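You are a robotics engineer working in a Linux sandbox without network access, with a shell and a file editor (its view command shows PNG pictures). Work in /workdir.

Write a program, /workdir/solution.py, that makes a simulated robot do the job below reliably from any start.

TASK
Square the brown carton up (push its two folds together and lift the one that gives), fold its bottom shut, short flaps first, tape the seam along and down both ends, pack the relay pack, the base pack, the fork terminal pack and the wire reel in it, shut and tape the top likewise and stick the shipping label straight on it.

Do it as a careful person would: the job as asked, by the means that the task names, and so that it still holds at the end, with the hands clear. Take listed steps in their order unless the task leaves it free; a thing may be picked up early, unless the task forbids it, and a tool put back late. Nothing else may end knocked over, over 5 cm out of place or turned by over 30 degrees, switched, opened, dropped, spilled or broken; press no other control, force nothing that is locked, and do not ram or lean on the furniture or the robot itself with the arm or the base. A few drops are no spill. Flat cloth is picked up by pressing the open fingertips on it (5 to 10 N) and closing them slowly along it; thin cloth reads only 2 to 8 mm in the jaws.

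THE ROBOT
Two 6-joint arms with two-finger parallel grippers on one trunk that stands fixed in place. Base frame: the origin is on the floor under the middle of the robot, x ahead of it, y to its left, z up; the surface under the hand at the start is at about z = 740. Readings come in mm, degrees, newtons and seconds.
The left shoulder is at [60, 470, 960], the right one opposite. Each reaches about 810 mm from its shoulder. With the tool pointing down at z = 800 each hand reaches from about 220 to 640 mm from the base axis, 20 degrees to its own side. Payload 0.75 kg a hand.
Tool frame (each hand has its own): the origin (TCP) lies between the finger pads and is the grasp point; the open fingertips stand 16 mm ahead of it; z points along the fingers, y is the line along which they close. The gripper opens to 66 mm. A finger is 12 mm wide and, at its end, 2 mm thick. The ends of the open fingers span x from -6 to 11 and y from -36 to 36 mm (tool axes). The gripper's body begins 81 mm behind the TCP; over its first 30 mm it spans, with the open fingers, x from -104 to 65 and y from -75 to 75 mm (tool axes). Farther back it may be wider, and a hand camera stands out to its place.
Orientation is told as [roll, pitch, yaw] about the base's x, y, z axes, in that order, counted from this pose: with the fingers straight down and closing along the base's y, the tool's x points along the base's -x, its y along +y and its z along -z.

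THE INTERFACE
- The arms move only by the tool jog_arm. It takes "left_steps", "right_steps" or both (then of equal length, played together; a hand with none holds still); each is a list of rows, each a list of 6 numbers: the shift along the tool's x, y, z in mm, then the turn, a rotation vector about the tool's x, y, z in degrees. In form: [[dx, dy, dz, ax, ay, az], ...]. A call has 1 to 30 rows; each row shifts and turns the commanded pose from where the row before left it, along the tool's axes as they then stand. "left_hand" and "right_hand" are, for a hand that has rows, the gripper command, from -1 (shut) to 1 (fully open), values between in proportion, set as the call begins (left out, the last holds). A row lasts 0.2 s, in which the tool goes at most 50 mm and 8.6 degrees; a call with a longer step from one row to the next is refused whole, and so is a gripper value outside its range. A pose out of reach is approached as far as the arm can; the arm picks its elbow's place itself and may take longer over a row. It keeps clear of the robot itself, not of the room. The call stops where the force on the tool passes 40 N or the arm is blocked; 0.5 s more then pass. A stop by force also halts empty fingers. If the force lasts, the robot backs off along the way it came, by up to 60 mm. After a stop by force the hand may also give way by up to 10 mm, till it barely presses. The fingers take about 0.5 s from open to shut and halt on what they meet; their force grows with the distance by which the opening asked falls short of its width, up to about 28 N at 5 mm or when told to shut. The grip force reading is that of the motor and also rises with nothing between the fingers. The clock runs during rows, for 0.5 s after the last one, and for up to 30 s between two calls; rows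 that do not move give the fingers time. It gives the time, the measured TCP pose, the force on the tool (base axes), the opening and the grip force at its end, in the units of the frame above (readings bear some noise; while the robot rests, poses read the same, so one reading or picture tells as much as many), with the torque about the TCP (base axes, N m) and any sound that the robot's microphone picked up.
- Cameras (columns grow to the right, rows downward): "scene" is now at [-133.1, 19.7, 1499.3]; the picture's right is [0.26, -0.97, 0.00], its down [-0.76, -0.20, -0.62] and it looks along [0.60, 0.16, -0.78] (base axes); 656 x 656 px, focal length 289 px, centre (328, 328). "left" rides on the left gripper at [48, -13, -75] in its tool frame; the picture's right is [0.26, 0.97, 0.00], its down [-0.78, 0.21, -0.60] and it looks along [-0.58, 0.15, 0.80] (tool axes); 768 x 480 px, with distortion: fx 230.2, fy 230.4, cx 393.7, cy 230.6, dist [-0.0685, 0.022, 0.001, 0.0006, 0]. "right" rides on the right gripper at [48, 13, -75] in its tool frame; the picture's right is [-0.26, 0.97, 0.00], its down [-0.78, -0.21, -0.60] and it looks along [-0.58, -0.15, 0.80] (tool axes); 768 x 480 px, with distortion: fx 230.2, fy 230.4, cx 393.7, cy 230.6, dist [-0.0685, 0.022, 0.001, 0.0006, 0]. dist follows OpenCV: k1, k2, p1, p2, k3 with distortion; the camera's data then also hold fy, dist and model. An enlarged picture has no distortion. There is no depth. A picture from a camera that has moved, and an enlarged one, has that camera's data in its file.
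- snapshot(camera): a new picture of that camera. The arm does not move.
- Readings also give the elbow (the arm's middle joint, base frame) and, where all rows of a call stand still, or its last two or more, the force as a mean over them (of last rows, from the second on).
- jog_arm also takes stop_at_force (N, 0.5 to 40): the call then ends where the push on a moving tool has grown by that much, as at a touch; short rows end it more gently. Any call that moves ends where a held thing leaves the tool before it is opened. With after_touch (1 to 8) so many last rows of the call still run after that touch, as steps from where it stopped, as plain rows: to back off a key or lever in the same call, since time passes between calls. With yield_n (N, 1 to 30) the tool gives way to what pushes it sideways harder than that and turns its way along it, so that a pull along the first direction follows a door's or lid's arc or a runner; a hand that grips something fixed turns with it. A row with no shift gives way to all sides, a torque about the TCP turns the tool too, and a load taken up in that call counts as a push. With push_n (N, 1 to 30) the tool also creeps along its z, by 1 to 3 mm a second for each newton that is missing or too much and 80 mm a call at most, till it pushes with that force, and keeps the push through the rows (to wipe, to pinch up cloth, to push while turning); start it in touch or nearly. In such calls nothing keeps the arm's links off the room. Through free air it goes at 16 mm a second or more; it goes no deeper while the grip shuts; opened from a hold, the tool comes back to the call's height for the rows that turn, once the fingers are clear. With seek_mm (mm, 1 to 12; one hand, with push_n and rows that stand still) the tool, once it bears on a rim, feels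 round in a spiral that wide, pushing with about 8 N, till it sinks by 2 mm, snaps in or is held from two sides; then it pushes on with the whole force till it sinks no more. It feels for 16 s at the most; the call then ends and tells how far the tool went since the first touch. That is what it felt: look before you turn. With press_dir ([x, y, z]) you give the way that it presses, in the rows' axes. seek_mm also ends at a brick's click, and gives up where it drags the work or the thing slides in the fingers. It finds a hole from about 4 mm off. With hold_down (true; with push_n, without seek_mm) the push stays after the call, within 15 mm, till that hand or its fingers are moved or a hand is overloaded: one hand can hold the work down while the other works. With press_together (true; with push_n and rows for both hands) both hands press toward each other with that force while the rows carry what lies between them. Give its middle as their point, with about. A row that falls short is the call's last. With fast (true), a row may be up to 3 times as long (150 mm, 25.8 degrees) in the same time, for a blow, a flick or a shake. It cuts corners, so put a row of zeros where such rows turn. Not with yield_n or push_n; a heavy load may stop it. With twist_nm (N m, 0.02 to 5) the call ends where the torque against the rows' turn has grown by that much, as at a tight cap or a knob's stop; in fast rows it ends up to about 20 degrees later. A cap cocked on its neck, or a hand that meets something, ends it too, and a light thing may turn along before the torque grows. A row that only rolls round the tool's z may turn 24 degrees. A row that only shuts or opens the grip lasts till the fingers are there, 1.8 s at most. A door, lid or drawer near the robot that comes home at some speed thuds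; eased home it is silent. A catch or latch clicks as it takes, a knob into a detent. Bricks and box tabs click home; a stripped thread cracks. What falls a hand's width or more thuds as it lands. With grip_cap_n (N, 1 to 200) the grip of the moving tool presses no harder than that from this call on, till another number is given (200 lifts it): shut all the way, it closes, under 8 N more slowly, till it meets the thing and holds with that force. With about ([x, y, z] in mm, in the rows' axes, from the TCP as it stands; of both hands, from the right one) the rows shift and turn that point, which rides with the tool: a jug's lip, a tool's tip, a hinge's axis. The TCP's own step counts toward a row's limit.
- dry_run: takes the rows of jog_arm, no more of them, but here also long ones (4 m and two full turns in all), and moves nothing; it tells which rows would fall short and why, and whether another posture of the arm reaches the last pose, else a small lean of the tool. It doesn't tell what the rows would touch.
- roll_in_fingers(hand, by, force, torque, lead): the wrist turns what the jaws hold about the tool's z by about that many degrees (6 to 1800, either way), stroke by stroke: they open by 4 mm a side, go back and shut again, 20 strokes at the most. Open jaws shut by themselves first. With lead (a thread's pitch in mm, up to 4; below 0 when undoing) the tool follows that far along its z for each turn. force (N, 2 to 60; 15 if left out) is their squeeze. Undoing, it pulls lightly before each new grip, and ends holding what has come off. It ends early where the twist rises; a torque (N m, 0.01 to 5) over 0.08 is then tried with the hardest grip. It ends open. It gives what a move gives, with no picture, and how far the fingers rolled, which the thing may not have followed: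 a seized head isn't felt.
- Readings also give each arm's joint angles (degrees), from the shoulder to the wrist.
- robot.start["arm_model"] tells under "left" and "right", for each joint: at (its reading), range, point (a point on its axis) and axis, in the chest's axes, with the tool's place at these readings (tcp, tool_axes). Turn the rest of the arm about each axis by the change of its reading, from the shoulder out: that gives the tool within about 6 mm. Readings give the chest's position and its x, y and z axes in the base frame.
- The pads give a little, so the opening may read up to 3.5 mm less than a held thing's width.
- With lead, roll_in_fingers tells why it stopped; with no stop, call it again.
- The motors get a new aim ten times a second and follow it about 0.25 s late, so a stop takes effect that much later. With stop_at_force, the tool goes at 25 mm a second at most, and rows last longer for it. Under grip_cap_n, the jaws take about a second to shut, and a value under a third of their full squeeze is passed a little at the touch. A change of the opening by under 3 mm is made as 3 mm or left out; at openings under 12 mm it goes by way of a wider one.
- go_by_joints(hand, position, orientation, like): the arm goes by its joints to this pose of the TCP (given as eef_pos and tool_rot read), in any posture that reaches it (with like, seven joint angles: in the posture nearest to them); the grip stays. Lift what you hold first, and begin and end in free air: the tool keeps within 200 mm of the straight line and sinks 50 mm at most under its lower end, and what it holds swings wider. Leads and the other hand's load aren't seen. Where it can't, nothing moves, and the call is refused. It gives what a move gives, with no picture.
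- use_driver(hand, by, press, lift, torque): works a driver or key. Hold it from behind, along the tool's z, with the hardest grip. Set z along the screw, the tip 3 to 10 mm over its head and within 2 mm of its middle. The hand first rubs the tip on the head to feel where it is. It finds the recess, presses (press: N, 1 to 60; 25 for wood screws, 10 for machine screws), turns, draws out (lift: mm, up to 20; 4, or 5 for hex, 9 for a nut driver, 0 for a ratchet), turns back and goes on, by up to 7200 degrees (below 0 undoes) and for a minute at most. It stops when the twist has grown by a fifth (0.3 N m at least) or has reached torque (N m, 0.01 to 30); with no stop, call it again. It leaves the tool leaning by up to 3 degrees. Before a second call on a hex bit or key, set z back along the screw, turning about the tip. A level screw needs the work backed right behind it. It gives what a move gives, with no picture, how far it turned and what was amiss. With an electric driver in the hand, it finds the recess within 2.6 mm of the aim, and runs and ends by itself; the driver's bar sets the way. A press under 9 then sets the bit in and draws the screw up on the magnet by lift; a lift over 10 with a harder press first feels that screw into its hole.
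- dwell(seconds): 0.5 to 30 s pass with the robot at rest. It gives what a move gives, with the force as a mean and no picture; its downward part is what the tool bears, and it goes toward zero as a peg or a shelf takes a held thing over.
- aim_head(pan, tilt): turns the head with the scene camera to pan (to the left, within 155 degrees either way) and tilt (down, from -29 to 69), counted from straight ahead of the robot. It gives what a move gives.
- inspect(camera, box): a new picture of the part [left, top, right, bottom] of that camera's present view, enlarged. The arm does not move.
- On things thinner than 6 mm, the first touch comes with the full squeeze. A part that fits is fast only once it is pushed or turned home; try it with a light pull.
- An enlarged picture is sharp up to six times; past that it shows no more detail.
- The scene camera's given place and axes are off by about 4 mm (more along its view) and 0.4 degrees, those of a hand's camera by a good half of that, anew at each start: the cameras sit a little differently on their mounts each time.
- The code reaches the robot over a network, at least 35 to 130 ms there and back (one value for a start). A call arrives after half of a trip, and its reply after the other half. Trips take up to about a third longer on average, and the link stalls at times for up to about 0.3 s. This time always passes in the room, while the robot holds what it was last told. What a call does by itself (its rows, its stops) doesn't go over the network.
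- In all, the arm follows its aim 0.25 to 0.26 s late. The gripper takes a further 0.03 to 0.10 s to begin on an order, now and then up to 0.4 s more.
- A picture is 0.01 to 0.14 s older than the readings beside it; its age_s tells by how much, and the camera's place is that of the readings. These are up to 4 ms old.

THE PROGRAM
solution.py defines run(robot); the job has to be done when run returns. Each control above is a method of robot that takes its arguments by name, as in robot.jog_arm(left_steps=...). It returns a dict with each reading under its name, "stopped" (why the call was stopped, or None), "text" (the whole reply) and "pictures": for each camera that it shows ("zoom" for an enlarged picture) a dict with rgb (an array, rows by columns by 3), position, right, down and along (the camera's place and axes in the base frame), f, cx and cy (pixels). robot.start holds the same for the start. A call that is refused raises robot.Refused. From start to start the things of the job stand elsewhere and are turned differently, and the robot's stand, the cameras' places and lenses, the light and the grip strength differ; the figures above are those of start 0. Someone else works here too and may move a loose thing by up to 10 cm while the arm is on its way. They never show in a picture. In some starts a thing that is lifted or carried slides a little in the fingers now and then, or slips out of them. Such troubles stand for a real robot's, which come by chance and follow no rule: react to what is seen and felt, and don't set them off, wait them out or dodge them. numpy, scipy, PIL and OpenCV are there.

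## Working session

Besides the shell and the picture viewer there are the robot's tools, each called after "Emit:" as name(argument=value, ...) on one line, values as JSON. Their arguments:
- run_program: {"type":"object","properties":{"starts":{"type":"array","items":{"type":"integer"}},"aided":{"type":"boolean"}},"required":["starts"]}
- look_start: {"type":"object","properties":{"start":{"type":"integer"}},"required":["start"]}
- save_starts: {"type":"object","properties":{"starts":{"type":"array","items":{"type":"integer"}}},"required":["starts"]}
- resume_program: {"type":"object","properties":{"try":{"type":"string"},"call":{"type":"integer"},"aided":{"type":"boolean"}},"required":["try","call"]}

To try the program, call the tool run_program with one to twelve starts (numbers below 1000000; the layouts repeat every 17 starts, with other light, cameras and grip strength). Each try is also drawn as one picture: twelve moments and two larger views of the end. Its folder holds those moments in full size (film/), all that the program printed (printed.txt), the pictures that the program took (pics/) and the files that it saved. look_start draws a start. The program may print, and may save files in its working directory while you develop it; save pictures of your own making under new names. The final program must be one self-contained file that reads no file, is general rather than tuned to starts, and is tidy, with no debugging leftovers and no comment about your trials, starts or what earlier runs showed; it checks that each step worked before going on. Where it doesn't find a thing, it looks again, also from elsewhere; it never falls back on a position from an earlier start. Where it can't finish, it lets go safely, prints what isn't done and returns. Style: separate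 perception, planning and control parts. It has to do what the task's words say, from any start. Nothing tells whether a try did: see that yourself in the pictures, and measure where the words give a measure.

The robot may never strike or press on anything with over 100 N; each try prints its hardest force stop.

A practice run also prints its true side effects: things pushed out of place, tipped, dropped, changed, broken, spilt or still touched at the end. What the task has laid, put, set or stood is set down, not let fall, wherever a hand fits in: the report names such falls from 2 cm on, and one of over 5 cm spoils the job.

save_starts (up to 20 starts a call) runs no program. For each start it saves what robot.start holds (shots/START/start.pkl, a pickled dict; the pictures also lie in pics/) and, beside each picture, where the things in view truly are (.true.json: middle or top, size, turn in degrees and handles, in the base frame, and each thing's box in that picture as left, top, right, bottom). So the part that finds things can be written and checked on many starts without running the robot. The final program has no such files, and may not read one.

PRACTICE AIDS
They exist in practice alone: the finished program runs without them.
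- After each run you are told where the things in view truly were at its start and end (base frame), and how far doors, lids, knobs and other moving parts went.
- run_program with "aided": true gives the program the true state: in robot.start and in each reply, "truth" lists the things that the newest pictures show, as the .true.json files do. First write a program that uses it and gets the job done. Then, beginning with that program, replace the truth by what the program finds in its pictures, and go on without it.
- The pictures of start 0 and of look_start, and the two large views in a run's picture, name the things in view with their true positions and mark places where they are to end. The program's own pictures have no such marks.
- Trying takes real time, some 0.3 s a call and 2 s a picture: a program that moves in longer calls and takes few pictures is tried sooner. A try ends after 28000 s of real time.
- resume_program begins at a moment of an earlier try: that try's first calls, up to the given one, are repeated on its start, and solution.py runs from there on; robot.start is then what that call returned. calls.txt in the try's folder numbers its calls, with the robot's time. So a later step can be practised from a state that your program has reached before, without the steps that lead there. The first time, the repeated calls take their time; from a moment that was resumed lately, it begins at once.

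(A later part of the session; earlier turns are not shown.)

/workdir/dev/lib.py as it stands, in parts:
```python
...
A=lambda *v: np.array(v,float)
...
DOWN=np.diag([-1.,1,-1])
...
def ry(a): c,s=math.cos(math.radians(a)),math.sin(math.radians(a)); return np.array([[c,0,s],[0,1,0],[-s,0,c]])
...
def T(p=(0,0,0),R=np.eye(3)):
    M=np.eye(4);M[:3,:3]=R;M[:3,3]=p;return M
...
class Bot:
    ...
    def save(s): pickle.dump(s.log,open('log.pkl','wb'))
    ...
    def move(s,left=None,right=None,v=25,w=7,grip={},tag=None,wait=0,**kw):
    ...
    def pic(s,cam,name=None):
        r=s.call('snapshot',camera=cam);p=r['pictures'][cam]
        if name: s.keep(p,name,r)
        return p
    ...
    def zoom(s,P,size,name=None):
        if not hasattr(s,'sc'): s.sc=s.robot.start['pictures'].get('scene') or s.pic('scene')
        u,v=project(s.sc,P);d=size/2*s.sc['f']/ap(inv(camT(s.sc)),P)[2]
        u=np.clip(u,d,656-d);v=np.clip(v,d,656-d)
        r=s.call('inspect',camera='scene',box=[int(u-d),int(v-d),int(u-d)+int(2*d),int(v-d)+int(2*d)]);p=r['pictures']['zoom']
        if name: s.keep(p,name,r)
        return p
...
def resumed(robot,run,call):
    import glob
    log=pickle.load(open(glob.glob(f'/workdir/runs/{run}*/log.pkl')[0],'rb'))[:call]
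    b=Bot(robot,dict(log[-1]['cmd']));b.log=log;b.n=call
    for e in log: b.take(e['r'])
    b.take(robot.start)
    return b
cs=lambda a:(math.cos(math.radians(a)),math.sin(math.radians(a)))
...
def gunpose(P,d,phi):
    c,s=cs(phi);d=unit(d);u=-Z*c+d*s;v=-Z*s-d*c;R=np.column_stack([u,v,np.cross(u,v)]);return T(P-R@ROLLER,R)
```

View /workdir/v/a.png

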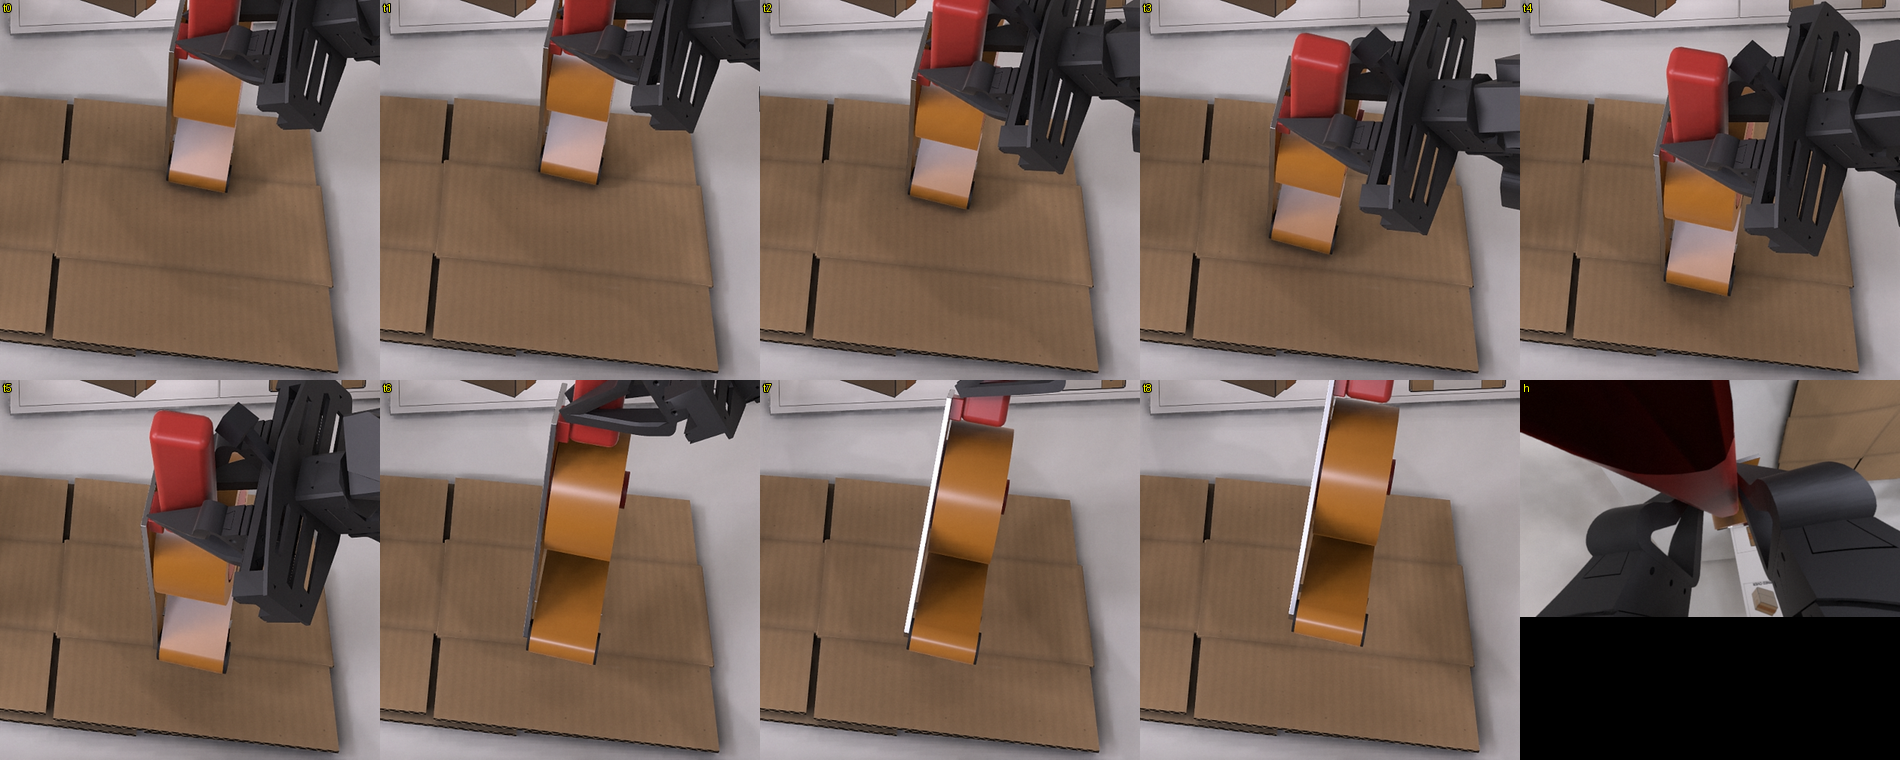

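```bash
cd /workdir && ls && ls runs dev && cat dev/lib.py && cat solution.py
```

```text
dev
pics
runs
shots
solution.py
start0
v
dev:
__pycache__
fit0.py
fit1.py
k.py
lib.py
m.py
t.py

runs:
002_start16
003_start16
004_start15
005_start15
006_start10
007_start10
007_start3
008_start10
009_start10
010_start10
011_start10
012_start3
013_start10
import numpy as np, pickle, time, math, cv2
from scipy.spatial.transform import Rotation as Ro
from PIL import Image
np.set_printoptions(precision=1,suppress=True,linewidth=180)
A=lambda *v: np.array(v,float)
HANDS=('left','right')
SH={'left':A(60,470,960),'right':A(60,-470,960)}
SG={'left':A(-1,1,1,-1,1,-1),'right':A(1,1,1,1,1,1)}
LO=A(-175,-104,2,-175,-105,-175);HI=A(175,70,178,175,126,175)
DOWN=np.diag([-1.,1,-1])
X,Y,Z=np.eye(3)
def unit(v): v=np.asarray(v,float); return v/np.linalg.norm(v)
def rv(v): return cv2.Rodrigues(np.radians(np.asarray(v,float)))[0]
def logr(R): return np.degrees(Ro.from_matrix(R).as_rotvec())
def rx(a): c,s=math.cos(math.radians(a)),math.sin(math.radians(a)); return np.array([[1,0,0],[0,c,-s],[0,s,c]])
def ry(a): c,s=math.cos(math.radians(a)),math.sin(math.radians(a)); return np.array([[c,0,s],[0,1,0],[-s,0,c]])
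def rz(a): c,s=math.cos(math.radians(a)),math.sin(math.radians(a)); return np.array([[c,-s,0],[s,c,0],[0,0,1]])
def T(p=(0,0,0),R=np.eye(3)):
    M=np.eye(4);M[:3,:3]=R;M[:3,3]=p;return M
def inv(M): return T(-M[:3,:3].T@M[:3,3],M[:3,:3].T)
def ap(M,P): return np.asarray(P,float)@M[:3,:3].T+M[:3,3]
def axes(z,y=None,x=None):
    z=unit(z)
    if y is not None:
        y=np.asarray(y,float);y=unit(y-z*(y@z));x=np.cross(y,z)
    else:
        x=np.asarray(x,float);x=unit(x-z*(x@z));y=np.cross(z,x)
    return np.column_stack([x,y,z])
def fk(h,q,all=False):
    q=np.asarray(q)*SG[h]
    R1=rz(q[0])@ry(q[1]);e=SH[h]+R1@A(59.55,0,300)
    R2=R1@ry(q[2]);w=e+R2@A(0,0,300)
    R=R2@rz(q[3])@ry(q[4])@rz(q[5])
    M=T(w+R@A(0,0,199.8),R)
    return (M,e,w) if all else M
def wrap(a): return (a+180)%360-180
def ik(h,M):
    w=M[:3,3]-M[:3,2]*199.8-SH[h]
    q0=math.degrees(math.atan2(w[1],w[0]));r=math.hypot(w[0],w[1]);d=math.hypot(r,w[2])
    L1=math.hypot(59.55,300);off=math.degrees(math.atan2(59.55,300))
    c=(d*d-L1*L1-300*300)/(2*L1*300)
    if abs(c)>1: return []
    b=math.acos(c)
    q1=math.degrees(math.atan2(r,w[2])-math.atan2(300*math.sin(b),L1+300*c))-off
    q2=math.degrees(b)+off
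    W=(rz(q0)@ry(q1+q2)).T@M[:3,:3]
    out=[]
    for s in (1,-1):
        q4=s*math.degrees(math.acos(np.clip(W[2,2],-1,1)))
        q3=math.degrees(math.atan2(s*W[1,2],s*W[0,2]));q5=math.degrees(math.atan2(s*W[2,1],-s*W[2,0]))
        out.append(A(q0,q1,q2,q3,q4,q5)*SG[h])
    return out
def margin(q): return min((q-LO).min(),(HI-q).min())
def interp(M0,M1,t):
    return T(M0[:3,3]*(1-t)+M1[:3,3]*t,M0[:3,:3]@rv(logr(M0[:3,:3].T@M1[:3,:3])*t))
def rpy(M): return Ro.from_matrix(M[:3,:3]@DOWN).as_euler('xyz',degrees=True)
def pose_of(r,h): return T(r[h+'_eef_pos'],Ro.from_euler('xyz',r[h+'_tool_rot'],degrees=True).as_matrix()@DOWN)
def q_of(r,h): return np.delete(np.array(r[h+'_joint angles'],float),2)
def camT(p): 
    R=np.column_stack([p['right'],p['down'],p['along']]);u,_,v=np.linalg.svd(R);return T(p['position'],u@v)
def project(p,P,C=None):
    Q=ap(inv(camT(p) if C is None else C),P);x=Q[...,0]/Q[...,2];y=Q[...,1]/Q[...,2]
    if 'dist' in p:
        k1,k2,p1,p2,k3=p['dist'];r2=x*x+y*y;g=1+k1*r2+k2*r2*r2+k3*r2**3
        x,y=x*g+2*p1*x*y+p2*(r2+2*x*x),y*g+p1*(r2+2*y*y)+2*p2*x*y
    return np.stack([x*p['f']+p['cx'],y*p.get('fy',p['f'])+p['cy']],-1)
def rays(p,uv,C=None):
    uv=np.asarray(uv,float).reshape(-1,1,2)
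    K=np.array([[p['f'],0,p['cx']],[0,p.get('fy',p['f']),p['cy']],[0,0,1]])
    n=cv2.undistortPointsIter(uv,K,np.array(p.get('dist',np.zeros(5)),float),None,None,(3,30,1e-6)).reshape(-1,2)
    C=camT(p) if C is None else C
    d=np.c_[n,np.ones(len(n))]@C[:3,:3].T
    return C[:3,3],d/np.linalg.norm(d,axis=1,keepdims=True)
def onplane(p,uv,z,C=None):
    o,d=rays(p,uv,C);return o+d*((z-o[2])/d[:,2])[:,None]

class Bot:
    def __init__(s,robot,cmd=None):
        s.robot=robot;s.r=robot.start;s.log=[];s.truth={};s.n=0;s.t0=time.time()
        s.cmd=cmd or {h:pose_of(s.r,h) for h in HANDS}
        s.take(s.r)
    def take(s,r):
        if 'left_eef_pos' in r: s.r=r
        for t in r.get('truth',[]) or []: s.truth[t['name']]=dict(t,n=s.n)
    def call(s,name,**kw):
        r=getattr(s.robot,name)(**kw);s.n+=1;s.take(r)
        s.log.append(dict(name=name,kw=kw,r={k:v for k,v in r.items() if k!='pictures'},cmd={h:m.copy() for h,m in s.cmd.items()}))
        return r
    def save(s): pickle.dump(s.log,open('log.pkl','wb'))
    def at(s,h): return pose_of(s.r,h)
    def q(s,h): return q_of(s.r,h)
    def f(s,h): return np.array(s.r[h+'_wrist_force'])
    def show(s,tag='',hands=HANDS):
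        for h in hands:
            M=s.at(h);C=s.cmd[h]
            print(f"#{s.n} {tag} t{s.r['clock']:.0f} {h[0]} p{M[:3,3]} e{M[:3,3]-C[:3,3]} re{logr(M[:3,:3]@C[:3,:3].T)} F{s.f(h)} o{s.r[h+'_opening']}")
    def play(s,paths,grip={},**kw):
        n=max(len(p) for p in paths.values())
        for i in range(0,n,30):
            a=dict(kw)
            for h,p in paths.items():
                rows=[]
                for j in range(i,min(n,i+30)):
                    M=p[min(j,len(p)-1)];D=inv(s.cmd[h])@M;s.cmd[h]=M
                    rows.append([float(v) for v in np.r_[D[:3,3],logr(D[:3,:3])]])
                a[h+'_steps']=rows
                if h in grip: a[h+'_hand']=float(np.clip(grip[h]/33-1,-1,1))
            r=s.call('jog_arm',**a)
            extra=[l for l in r['text'].split('\n') if not l.startswith(('left_','right_','chest','head','clock','stops so far','left joints','right joints'))]
            if extra: print('  !',s.n,extra)
            if r['stopped'] or 'out of reach' in r['text']:
                for h in paths: s.cmd[h]=s.at(h)
                s.log[-1]['cmd']={h:m.copy() for h,m in s.cmd.items()}
                break
        return r
    def move(s,left=None,right=None,v=25,w=7,grip={},tag=None,wait=0,**kw):
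        g={h:(m if isinstance(m,list) else [m]) for h,m in (('left',left),('right',right)) if m is not None}
        for h in grip: g.setdefault(h,[s.cmd[h]])
        paths={h:[] for h in g};cur={h:s.cmd[h] for h in g}
        for k in range(max(map(len,g.values()))):
            nx={h:g[h][min(k,len(g[h])-1)] for h in g}
            n=max(1,*[math.ceil(max(np.linalg.norm(nx[h][:3,3]-cur[h][:3,3])/v,np.linalg.norm(logr(cur[h][:3,:3].T@nx[h][:3,:3]))/w)-1e-6) for h in g])
            for h in g: paths[h]+=[interp(cur[h],nx[h],(j+1)/n) for j in range(n)]
            cur=nx
        for h in g: paths[h]+=[cur[h]]*wait
        r=s.play(paths,grip,**kw)
        if tag is not None: s.show(tag,list(g))
        return r
    def pic(s,cam,name=None):
        r=s.call('snapshot',camera=cam);p=r['pictures'][cam]
        if name: s.keep(p,name,r)
        return p
    def keep(s,p,name,r):
        Image.fromarray(p['rgb']).save(name+'.png');pickle.dump(dict({k:v for k,v in p.items() if k!='rgb'},truth=r.get('truth'),r={k:v for k,v in s.r.items() if k!='pictures'}),open(name+'.pkl','wb'))
    def zoom(s,P,size,name=None):
        if not hasattr(s,'sc'): s.sc=s.robot.start['pictures'].get('scene') or s.pic('scene')
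        u,v=project(s.sc,P);d=size/2*s.sc['f']/ap(inv(camT(s.sc)),P)[2]
        u=np.clip(u,d,656-d);v=np.clip(v,d,656-d)
        r=s.call('inspect',camera='scene',box=[int(u-d),int(v-d),int(u-d)+int(2*d),int(v-d)+int(2*d)]);p=r['pictures']['zoom']
        if name: s.keep(p,name,r)
        return p
    def carton(s):
        o=[]
        for k,t in s.truth.items():
            if k.startswith('brown carton') and t['n']==s.n:
                if 'now' in t: o.append(''.join(w[0] if w!='back' else 'k' for w in k.split()[2:])+f"={t['now']:.0f}")
                elif 'centre' in t: o.append(f"C{t['centre']} y{t['yaw']} t{t['tilt']}")
        print('   carton',' '.join(sorted(o)))
def load(path):
    p=pickle.load(open(path+'.pkl','rb'));p['rgb']=np.array(Image.open(path+'.png').convert('RGB'));return p
def tip(p,R): return T(np.asarray(p,float)-R[:,2]*16,R)
def resumed(robot,run,call):
    import glob
    log=pickle.load(open(glob.glob(f'/workdir/runs/{run}*/log.pkl')[0],'rb'))[:call]
    b=Bot(robot,dict(log[-1]['cmd']));b.log=log;b.n=call
    for e in log: b.take(e['r'])
    b.take(robot.start)
    return b
cs=lambda a:(math.cos(math.radians(a)),math.sin(math.radians(a)))
def _cam(s):
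    R=np.column_stack([(.26*s,.97,0),(-.78,.21*s,-.6),(-.58,.15*s,.8)]);u,_,v=np.linalg.svd(R);return T((48,-13*s,-75),u@v)
CAM={'left':_cam(1),'right':_cam(-1)}
HANDPTS=np.array([(0,36,16),(0,-36,16),(35,75,-81),(35,-75,-81),(-35,75,-81),(-35,-75,-81),(-104,22,-90),(-104,-22,-90),(-104,22,-135),(-104,-22,-135),(65,0,-81),(0,0,-240)],float)
def best_q(h,M,near):
    qs=[q for q in ik(h,M) if margin(q)>2]
    return min(qs,key=lambda q:np.abs(q-near).max()) if qs else None
def jpath(h,q0,q1,v=35,w=8):
    n=1
    while True:
        P=[fk(h,q0+(q1-q0)*i/n) for i in range(n+1)]
        D=[inv(a)@b for a,b in zip(P,P[1:])]
        k=max(max(np.linalg.norm(d[:3,3])/v,np.linalg.norm(logr(d[:3,:3]))/w) for d in D)
        k=max(k,np.abs(q1-q0).max()/n/12)
        if k<=1: return P[1:]
        n=max(n+1,int(n*k))
def CF(b):
    t=b.truth['brown carton inside'];R=rz(t['yaw']+90);return T(A(*t['top'][:2],740)+R@A(44.5,0,0),R)
ROLLER=A(141.5,-52,0)
def gunpose(P,d,phi):
    c,s=cs(phi);d=unit(d);u=-Z*c+d*s;v=-Z*s-d*c;R=np.column_stack([u,v,np.cross(u,v)]);return T(P-R@ROLLER,R)
import sys; sys.path.insert(0,'/workdir/dev')
from lib import *
def run(robot):
    b=Bot(robot)
    try:
        b.move(right=T((350,-420,1050),DOWN));b.pic('right')
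        t=b.truth['red tape gun'];G=T(t['centre'],rz(t['yaw']))
        H0=T((-46,-17,-8),DOWN);H=T((-46,-17,-8),ry(-39)@DOWN)
        b.move(right=[G@T((0,0,90))@H0,G@H0],grip={'right':55},v=15,tag='at')
        b.move(grip={'right':0},wait=6,tag='shut',grip_cap_n=14)
        b.move(right=G@T((0,0,220))@H0,v=10,tag='lift');print(b.truth['red tape gun'],b.r['right_moment'])
        b.move(grip={'right':0},wait=3,tag='shut',grip_cap_n=200);b.pic('right','h')
        d=A(*cs(160),0);g=lambda s,z,phi:gunpose(A(500,-170,z)+d*s,d,phi)@H
        M=g(0,860,-20);print(ik('right',M))
        b.play({'right':jpath('right',ik('right',b.cmd['right'])[0],ik('right',M)[0],20,5)});b.show('up',['right'])
        RL=axes((0.0,-.6,-.8),x=(0,0,-1))
        b.move(left=[tip((480,40,850),RL),tip((480,40,746),RL)],v=15,tag='pin')
        b.pic('scene');print(b.truth['red tape gun'],(b.at('right')@inv(H))[:3,3],ap(b.at('right')@inv(H),(-94,-17,0)))
        k=0
        for s,z,phi in ((0,770,-20),(0,752,-20),(40,752,-20),(90,752,-20),(110,790,-20),(120,820,-20),(120,820,10),(120,820,35),(120,860,35)):
            b.move(right=g(s,z,phi),v=5,w=3,tag=f'{s} {z} {phi}');b.zoom(A(440,-150,810),300,f't{k}');k+=1;print(b.truth['red tape gun']['foot_top_z'],b.r['right_moment'])
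    finally: b.save()
```

```bash
cd /workdir && ls runs/013_start10 && cat runs/013_start10/printed.txt | tail -40 && cat shots/10/pics/*scene*.true.json | head -c 6000
```

```text
calls.txt
film
film.png
h.pkl
h.png
log.pkl
pics
printed.txt
solution.py
t0.pkl
t0.png
t1.pkl
t1.png
t2.pkl
t2.png
t3.pkl
t3.png
t4.pkl
t4.png
t5.pkl
t5.png
t6.pkl
t6.png
t7.pkl
t7.png
t8.pkl
t8.png
#3 at t9 r p[ 428.8 -435.4  763.1] e[1.8 4.  2.1] re[ 1.2 -0.3 -0.4] F[ 1.1 -0.7  3.2] o55.0
#4 shut t12 r p[ 428.2 -435.7  762. ] e[1.2 3.7 1. ] re[ 1.1 -0.4 -0.3] F[ 1.5 -1.4  2.9] o22.3
#5 lift t17 r p[ 421.4 -437.3  964. ] e[ -5.6   2.1 -17. ] re[0.9 2.4 0.2] F[  1.4   0.5 -10.4] o22.1
{'name': 'red tape gun', 'centre': [461.0, -415.0, 936.0], 'size': [307.0, 125.0, 58.0], 'yaw': 6.0, 'tilt': 41, 'foot_top_z': [812.0, 1059.0], 'handles': [[393.0, -440.0, 997.0]], 'n': 5} [-0.03, 0.15, 0.07]
#6 shut t19 r p[ 421.5 -438.   966.5] e[ -5.5   1.4 -14.5] re[1.  2.3 0.1] F[-0.7 -0.4 -8.7] o21.6
[array([ 30.3,   4.6, 102.4,  43.4,  28.8, 100.4]), array([  30.3,    4.6,  102.4, -136.6,  -28.8,  -79.6])]
#8 up t25 r p[ 472.3 -154.4 1043.3] e[-1.1 -2.6 -4.9] re[0.1 0.8 0.2] F[ 3.5  2.  -0.2] o21.6
#9 pin t31 l p[485.2  50.3 769.7] e[ 5.2  0.7 10.9] re[-0.3 -0.   0.3] F[-9.8  8.1 11.7] o66.0
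{'name': 'red tape gun', 'centre': [502.0, -172.0, 997.0], 'size': [307.0, 125.0, 58.0], 'yaw': -29.0, 'tilt': 85, 'foot_top_z': [830.0, 1165.0], 'handles': [[458.0, -153.0, 1080.0]], 'n': 10} [ 498.2 -173.  1004. ] [ 454.6 -156.7 1087.4]
#11 0 770 -20 t35 r p[ 472.3 -153.9  957.8] e[-1.1 -2.1 -0.4] re[ 0.8  0.5 -0.3] F[1.3 0.2 2.3] o21.6
[749.0, 1083.0] [0.1, 0.24, 0.07]
#13 0 752 -20 t37 r p[ 476.9 -151.1  955.4] e[ 3.5  0.7 15.2] re[ 1.9 -1.1 -0.3] F[-0.6 -1.2  8.3] o21.6
[749.0, 1081.0] [-0.07, 0.08, 0.04]
#15 40 752 -20 t39 r p[ 444.3 -139.8  953.8] e[ 8.5 -1.7 13.6] re[ 1.4 -1.7 -0.5] F[6.7 2.9 5.5] o21.9
[749.0, 1081.0] [0.0, -0.47, 0.0]
#17 90 752 -20 t42 r p[ 396.6 -121.6  952.9] e[ 7.8 -0.6 12.7] re[ 1.4 -1.6 -0.3] F[5.9 2.9 3.7] o21.9
[749.0, 1081.0] [0.0, -0.51, -0.01]
#19 110 790 -20 t45 r p[ 369.6 -118.2  964.6] e[ -0.4  -4.  -13.6] re[-0.6  1.4 -0.4] F[ 5.3  5.2 -6.3] o21.6
[754.0, 1088.0] [0.07, 0.12, 0.04]
#21 120 820 -20 t47 r p[ 358.7 -117.2  989.2] e[ -1.9  -6.4 -19. ] re[-1.3  1.9 -0.4] F[ 0.5  1.6 -9.1] o21.6
[776.0, 1111.0] [0.16, -0.04, -0.03]
#23 120 820 10 t52 r p[ 446.8 -147.4  991. ] e[-6.2 -3.  -7.6] re[-0.2  0.3  0.5] F[-10.2  -4.6  -4.5] o21.6
[775.0, 1101.0] [-0.11, -0.17, 0.06]
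#25 120 820 35 t56 r p[ 514.2 -169.9  945.7] e[-3.8 -1.9 -7.8] re[-0.4  0.2  0.6] F[-13.3  -2.8  -2.8] o21.6
[734.0, 1058.0] [-0.23, -0.3, 0.0]
#27 120 860 35 t59 r p[ 514.4 -169.4  970.3] e[ -3.6  -1.4 -23.2] re[-0.4  2.1  0.5] F[  1.6   1.5 -10.7] o21.6
[759.0, 1081.0] [0.12, -0.23, -0.1]
{"time_s": 0.0, "things": [{"name": "brown carton", "centre": [475.0, -16.0, 742.0], "size": [220.0, 101.0, 4.0], "yaw": -96.0, "tilt": 0, "foot_top_z": [740.0, 743.0]}, {"name": "relay pack", "centre": [403.0, 147.0, 759.0], "size": [50.0, 90.0, 38.0], "yaw": -83.0, "tilt": 0, "foot_top_z": [740.0, 778.0], "box": [280, 372, 296, 400]}, {"name": "brown carton inside", "top": [430.0, -11.0, 818.0], "size": [208.0, 138.0], "yaw": -96.0}, {"name": "base pack", "centre": [348.0, 294.0, 757.0], "size": [52.0, 82.0, 34.0], "yaw": -166.0, "tilt": 0, "foot_top_z": [740.0, 774.0], "box": [229, 387, 257, 410]}, {"name": "fork terminal pack", "centre": [436.0, 254.0, 755.0], "size": [46.0, 66.0, 30.0], "yaw": -13.0, "tilt": 0, "foot_top_z": [740.0, 770.0], "box": [249, 370, 272, 387]}, {"name": "wire reel", "centre": [490.0, 353.0, 758.0], "size": [56.0, 56.0, 36.0], "yaw": 61.0, "tilt": 0, "foot_top_z": [740.0, 776.0], "box": [230, 357, 247, 375]}, {"name": "shipping label", "centre": [575.0, 216.0, 815.0], "size": [76.0, 114.0, 0.0], "yaw": -96.0, "tilt": 0, "foot_top_z": [814.0, 816.0], "box": [262, 330, 288, 352]}, {"name": "brown carton front bottom flap", "centre": [386.0, -6.0, 742.0], "handles": [[361.0, 32.0, 742.0]], "moves": "turns", "axis": [0.11, 0.99, 0.0], "pivot": [424.0, -10.0, 742.0], "now": 0.0, "shut_open": [90.0, 0.0], "box": [299, 385, 360, 406]}, {"name": "brown carton left bottom flap", "centre": [394.0, 28.0, 748.0], "handles": [[362.0, 7.0, 749.0]], "moves": "turns", "axis":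 [-0.11, -0.99, 0.03], "pivot": [432.0, 24.0, 748.0], "now": 0.0, "shut_open": [90.0, 0.0], "box": [299, 380, 342, 402]}, {"name": "brown carton back bottom flap", "centre": [371.0, -156.0, 751.0], "handles": [[337.0, -188.0, 751.0]], "moves": "turns", "axis": [-0.11, -0.99, 0.0], "pivot": [409.0, -160.0, 751.0], "now": 0.0, "shut_open": [90.0, 0.0], "box": [342, 384, 405, 410]}, {"name": "brown carton left wall", "centre": [479.0, 19.0, 748.0], "moves": "turns", "axis": [-0.99, 0.11, 0.0], "pivot": [471.0, -56.0, 749.0], "now": 2.0, "shut_open": [90.0, 0.0], "box": [302, 361, 344, 383]}, {"name": "brown carton back wall", "centre": [459.0, -165.0, 751.0], "moves": "turns", "axis": [-0.99, 0.11, 0.0], "pivot": [447.0, -274.0, 749.0], "now": 178.0, "shut_open": [90.0, 0.0], "box": [342, 363, 404, 391]}, {"name": "label feeder", "centre": [601.0, 214.0, 777.0], "size": [120.0, 118.0, 75.0], "yaw": -96.0, "tilt": 0, "foot_top_z": [740.0, 815.0], "box": [259, 326, 296, 359]}, {"name": "brown carton left top flap", "centre": [563.0, 10.0, 748.0], "handles": [[593.0, 7.0, 748.0]], "moves": "turns", "axis": [0.11, 0.99, -0.03], "pivot": [525.0, 14.0, 748.0], "now": 0.0, "shut_open": [90.0, 0.0], "box": [308, 347, 345, 364]}, {"name": "brown carton front top flap", "centre": [563.0, -25.0, 742.0], "handles": [[593.0, -28.0, 742.0]], "moves": "turns", "axis": [-0.11, -0.99, 0.0], "pivot": [525.0, -21.0, 742.0], "now": 0.0, "shut_open": [90.0, 0.0]}, {"name": "brown carton back top flap", "centre": [547.0, -174.0, 751.0], "handles": [[577.0, -177.0, 751.0]], "moves": "turns", "axis": [0.11, 0.99, 0.0], "pivot": [509.0, -170.0, 751.0], "now": 0.0, "shut_open": [90.0, 0.0], "box": [345, 349, 400, 368]}]}
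```

View /workdir/start0/pics/000_scene.png

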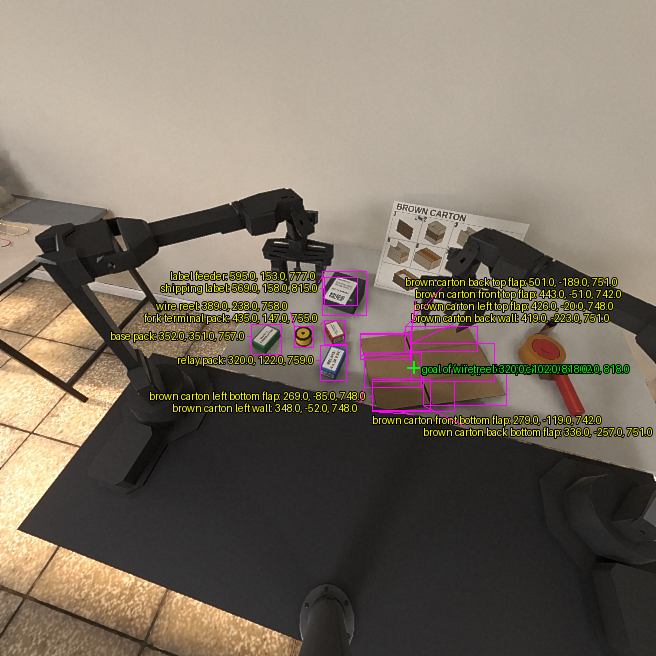

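```bash
cd /workdir && cat dev/m.py && cat > solution.py <<'EOF'
import sys; sys.path.insert(0,'/workdir/dev')
from lib import *
def run(robot):
    b=resumed(robot,'013',10)
    try:
        H=T((-46,-17,-8),ry(-39)@DOWN)
        d=A(*cs(160),0);g=lambda s,z,phi:gunpose(A(500,-170,z)+d*s,d,phi)@H
        k=0
        for s,z,phi in ((0,820,20),(0,770,20),(0,745,20),(30,745,20),(60,745,10),(100,745,0),(110,810,0),(110,850,0)):
            b.move(right=g(s,z,phi),v=5,w=3,tag=f'{s} {z} {phi}');b.zoom(A(440,-150,790),260,f't{k}');k+=1;print(b.truth['red tape gun']['foot_top_z'],b.r['right_moment'],[k for k in b.truth if 'tape' in k])
    finally: b.save()
EOF
```

```text
import sys,glob,os
from PIL import Image,ImageDraw
# usage: m.py run cols width pattern...
run=sorted(glob.glob(f'/workdir/runs/{sys.argv[1]}*'))[-1] if sys.argv[1]!='-' else sorted(glob.glob('/workdir/runs/*'))[-1]
cols=int(sys.argv[2]);w=int(sys.argv[3])
fs=[f for p in sys.argv[4:] for f in sorted(glob.glob(f'{run}/{p}.png'))]
ims=[Image.open(f).convert('RGB') for f in fs];ims=[i.resize((w,int(i.height*w/i.width)),Image.LANCZOS) for i in ims]
rows=[ims[i:i+cols] for i in range(0,len(ims),cols)];H=[max(i.height for i in r) for r in rows]
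W=Image.new('RGB',(cols*w,sum(H)));d=ImageDraw.Draw(W)
for k,(f,i) in enumerate(zip(fs,ims)):
    xy=((k%cols)*w,sum(H[:k//cols]));W.paste(i,xy);d.text((xy[0]+3,xy[1]+2),os.path.basename(f)[:-4],fill=(255,255,0),stroke_width=1,stroke_fill=(0,0,0))
W.save('/workdir/v/a.png');print(run,W.size)
```

Emit:
resume_program(try="013_start10", call=10, aided=true)

```text
start 10: the program ran to its end; ended at 58 s after 16 calls; force stops 0; side effects: spares carton left is still touched; spares gun is still touched; picture: runs/014_start10/film.png
truly, at the start (base frame, mm): brown carton middle [475.0, -16.0, 742.0], turned -96.0 degrees; relay pack middle [403.0, 147.0, 759.0], turned -83.0 degrees; brown carton inside top [430.0, -11.0, 818.0], turned -96.0 degrees; base pack middle [348.0, 294.0, 757.0], turned -166.0 degrees; fork terminal pack middle [436.0, 254.0, 755.0], turned -13.0 degrees; wire reel middle [490.0, 353.0, 758.0], turned 61.0 degrees; shipping label middle [575.0, 216.0, 815.0], turned -96.0 degrees; brown carton front bottom flap middle [386.0, -6.0, 742.0], turned to 0.0 degrees (shut 90.0, open 0.0); brown carton left bottom flap middle [394.0, 28.0, 748.0], turned to 0.0 degrees (shut 90.0, open 0.0); brown carton back bottom flap middle [371.0, -156.0, 751.0], turned to 0.0 degrees (shut 90.0, open 0.0); brown carton left wall middle [479.0, 19.0, 748.0], turned to 2.0 degrees (shut 90.0, open 0.0); brown carton back wall middle [459.0, -165.0, 751.0], turned to 178.0 degrees (shut 90.0, open 0.0); label feeder middle [601.0, 214.0, 777.0], turned -96.0 degrees; brown carton left top flap middle [563.0, 10.0, 748.0], turned to 0.0 degrees (shut 90.0, open 0.0); brown carton front top flap middle [563.0, -25.0, 742.0], turned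 to 0.0 degrees (shut 90.0, open 0.0); brown carton back top flap middle [547.0, -174.0, 751.0], turned to 0.0 degrees (shut 90.0, open 0.0)
truly, at the end (base frame, mm): brown carton middle [477.0, -20.0, 742.0], turned -96.0 degrees; relay pack middle [403.0, 147.0, 759.0], turned -83.0 degrees; brown carton inside top [433.0, -15.0, 818.0], turned -96.0 degrees; base pack middle [348.0, 294.0, 757.0], turned -166.0 degrees; fork terminal pack middle [436.0, 254.0, 755.0], turned -13.0 degrees; wire reel middle [490.0, 353.0, 758.0], turned 61.0 degrees; shipping label middle [575.0, 216.0, 815.0], turned -96.0 degrees; brown carton left wall middle [481.0, 15.0, 748.0], turned to 2.0 degrees (shut 90.0, open 0.0); red tape gun middle [441.0, -156.0, 965.0], turned -129.0 degrees; brown carton left bottom flap middle [397.0, 24.0, 748.0], turned to 0.0 degrees (shut 90.0, open 0.0); brown carton left top flap middle [566.0, 6.0, 748.0], turned to 0.0 degrees (shut 90.0, open 0.0); brown carton front bottom flap middle [389.0, -10.0, 742.0], turned to 0.1 degrees (shut 90.0, open 0.0); brown carton front top flap middle [566.0, -29.0, 742.0], turned to 0.0 degrees (shut 90.0, open 0.0); label feeder middle [601.0, 214.0, 777.0], turned -96.0 degrees; brown carton back wall middle [462.0, -169.0, 751.0], turned to 178.0 degrees (shut 90.0, open 0.0); brown carton back bottom flap middle [373.0, -159.0, 751.0], turned to 0.5 degrees (shut 90.0, open 0.0)
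truly, parts that move: brown carton front bottom flap turns from 90 (shut) to 0 (open) degrees: 0 at the start, 0 to 0.1 on the way, 0.1 at the end; brown carton left bottom flap turns from 90 (shut) to 0 (open) degrees: 0 at the start, 0 to 0 on the way, 0 at the end; brown carton back bottom flap turns from 90 (shut) to 0 (open) degrees: 0 at the start, 0 to 0.5 on the way, 0.5 at the end; brown carton left wall turns from 90 (shut) to 0 (open) degrees: 2 at the start, 2 to 2 on the way, 2 at the end; brown carton back wall turns from 90 (shut) to 0 (open) degrees: 178 at the start, 178 to 178 on the way, 178 at the end; brown carton left top flap turns from 90 (shut) to 0 (open) degrees: 0 at the start, 0 to 0 on the way, 0 at the end; brown carton front top flap turns from 90 (shut) to 0 (open) degrees: 0 at the start, 0 to 0 on the way, 0 at the end; brown carton back top flap turns from 90 (shut) to 0 (open) degrees: 0 at the start, 0 to 0 on the way, 0 at the end
#11 0 820 20 t38 r p[ 590.8 -197.7  975.7] e[-3.1 -2.  -8.5] re[-0.2  0.9  0.7] F[-16.3  -3.4  -4.8] o21.6
[756.0, 1089.0] [-0.12, -0.25, 0.04] ['red tape gun']
#13 0 770 20 t40 r p[ 592.4 -196.8  932.3] e[-1.5 -1.1 -1.9] re[0.3 0.6 0.2] F[2.3 1.1 1.5] o21.6
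[714.0, 1046.0] [-0.05, 0.26, 0.08] ['red tape gun']
#15 0 745 20 t42 r p[ 598.1 -194.9  927.5] e[ 4.2  0.8 18.3] re[ 2.6  0.3 -1.2] F[ 3.5  0.  11.2] o21.9
[709.0, 1042.0] [0.28, 1.04, 0.12] ['red tape gun']
#17 30 745 20 t44 r p[ 579.8 -195.9  927.1] e[ 14.1 -10.5  17.9] re[ 2.9 -0.1 -2.9] F[13.3 -0.8 10.3] o22.1
[709.0, 1041.0] [0.33, 0.74, -0.01] ['red tape gun']
#19 60 745 10 t48 r p[ 517.4 -165.1  940.7] e[ 8.1 -0.2 17.1] re[ 3.1  0.7 -2. ] F[ 9.4  0.9 10.7] o22.1
[723.0, 1055.0] [0.29, 1.11, 0.06] ['red tape gun']
#21 100 745 0 t52 r p[ 450.7 -139.6  951.1] e[ 9.   0.7 18.6] re[ 3.  -0.2 -1.6] F[ 6.4  2.3 12.6] o22.3
[743.0, 1062.0] [0.23, 0.65, 0.08] ['red tape gun']
#23 110 810 0 t55 r p[ 429.9 -142.   978.1] e[ -2.4  -5.2 -19.4] re[-0.9  2.   0. ] F[  2.1   0.4 -10.5] o21.9
[767.0, 1086.0] [0.11, -0.02, -0.06] ['red tape gun']
#25 110 850 0 t58 r p[ 431.  -140.1 1016.4] e[ -1.3  -3.3 -21.1] re[-1.   2.   0.3] F[  0.9   0.7 -10.1] o21.9
[805.0, 1124.0] [0.13, -0.05, -0.09] ['red tape gun']
```

```bash
cd /workdir && python dev/m.py 014 4 400 't?'
```

```text
/workdir/runs/014_start10 (1600, 800)
```

View /workdir/v/a.png

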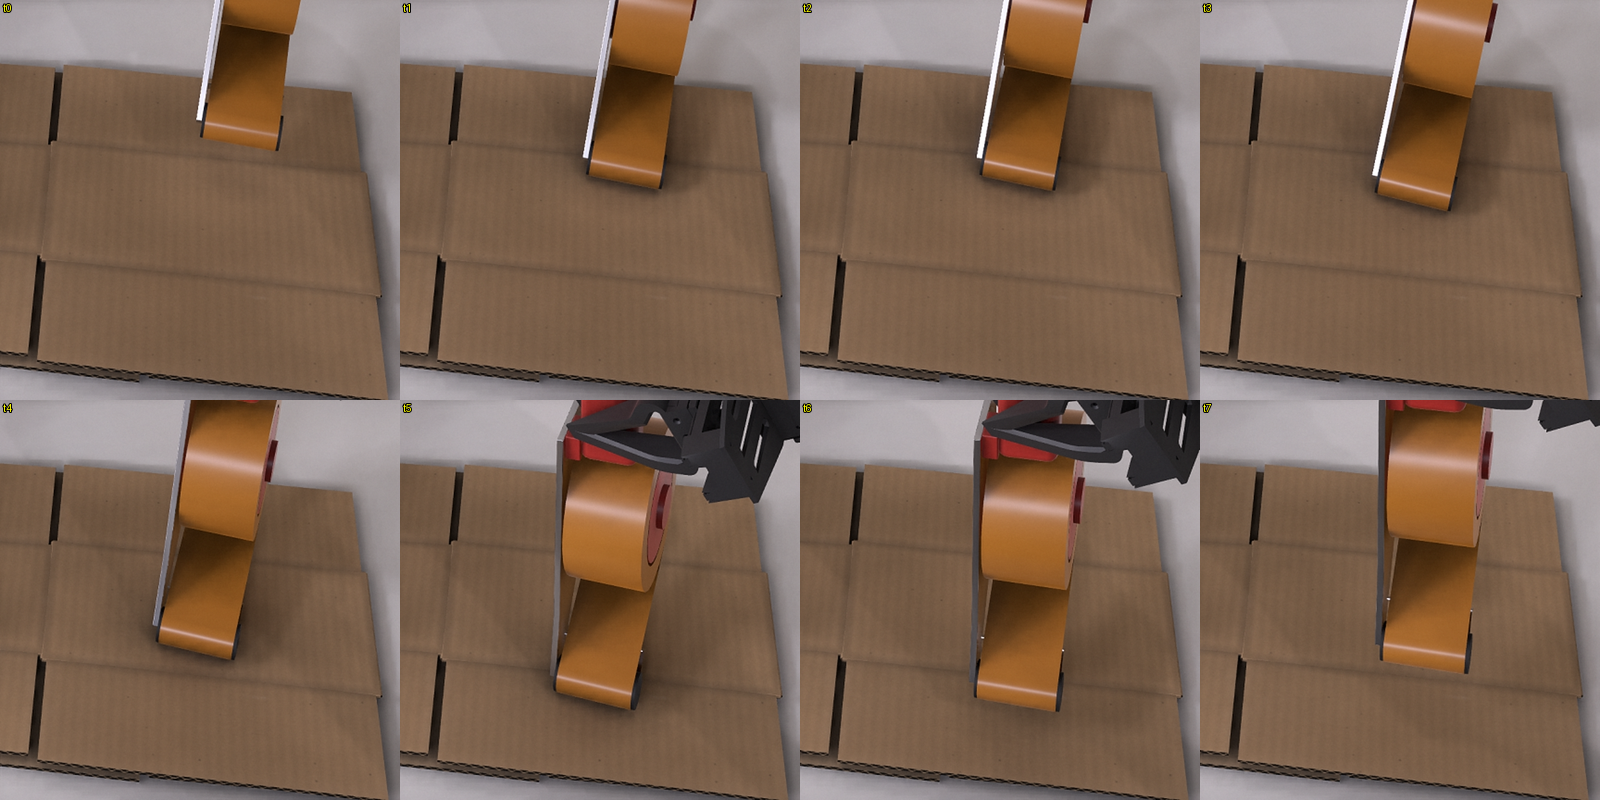

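View /workdir/runs/014_start10/film.png

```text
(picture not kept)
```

```bash
cd /workdir && ls runs/014_start10/film; python -c "
from PIL import Image;import glob
for f in sorted(glob.glob('runs/014_start10/film/*')): print(f,Image.open(f).size)"
```

```text
00_0s.png
01_9s.png
02_17s.png
03_25s.png
04_31s.png
05_31s.png
06_31s.png
07_37s.png
08_44s.png
09_52s.png
10_58s.png
11_58s.png
runs/014_start10/film/00_0s.png (640, 400)
runs/014_start10/film/01_9s.png (640, 400)
runs/014_start10/film/02_17s.png (640, 400)
runs/014_start10/film/03_25s.png (640, 400)
runs/014_start10/film/04_31s.png (640, 400)
runs/014_start10/film/05_31s.png (640, 400)
runs/014_start10/film/06_31s.png (640, 400)
runs/014_start10/film/07_37s.png (640, 400)
runs/014_start10/film/08_44s.png (640, 400)
runs/014_start10/film/09_52s.png (640, 400)
runs/014_start10/film/10_58s.png (640, 400)
runs/014_start10/film/11_58s.png (640, 400)
```

```bash
cd /workdir && cat > solution.py <<'EOF'
import sys; sys.path.insert(0,'/workdir/dev')
from lib import *
def run(robot):
    b=resumed(robot,'014',26)
    try:
        H=T((-46,-17,-8),ry(-39)@DOWN)
        b.pic('left','t0')
        b.move(right=T((0,-80,0))@b.cmd['right'],v=5,tag='side')
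        b.zoom(A(440,-170,790),300,f't1');b.pic('left','t2')
    finally: b.save()
EOF
```

```text
(no output)
```

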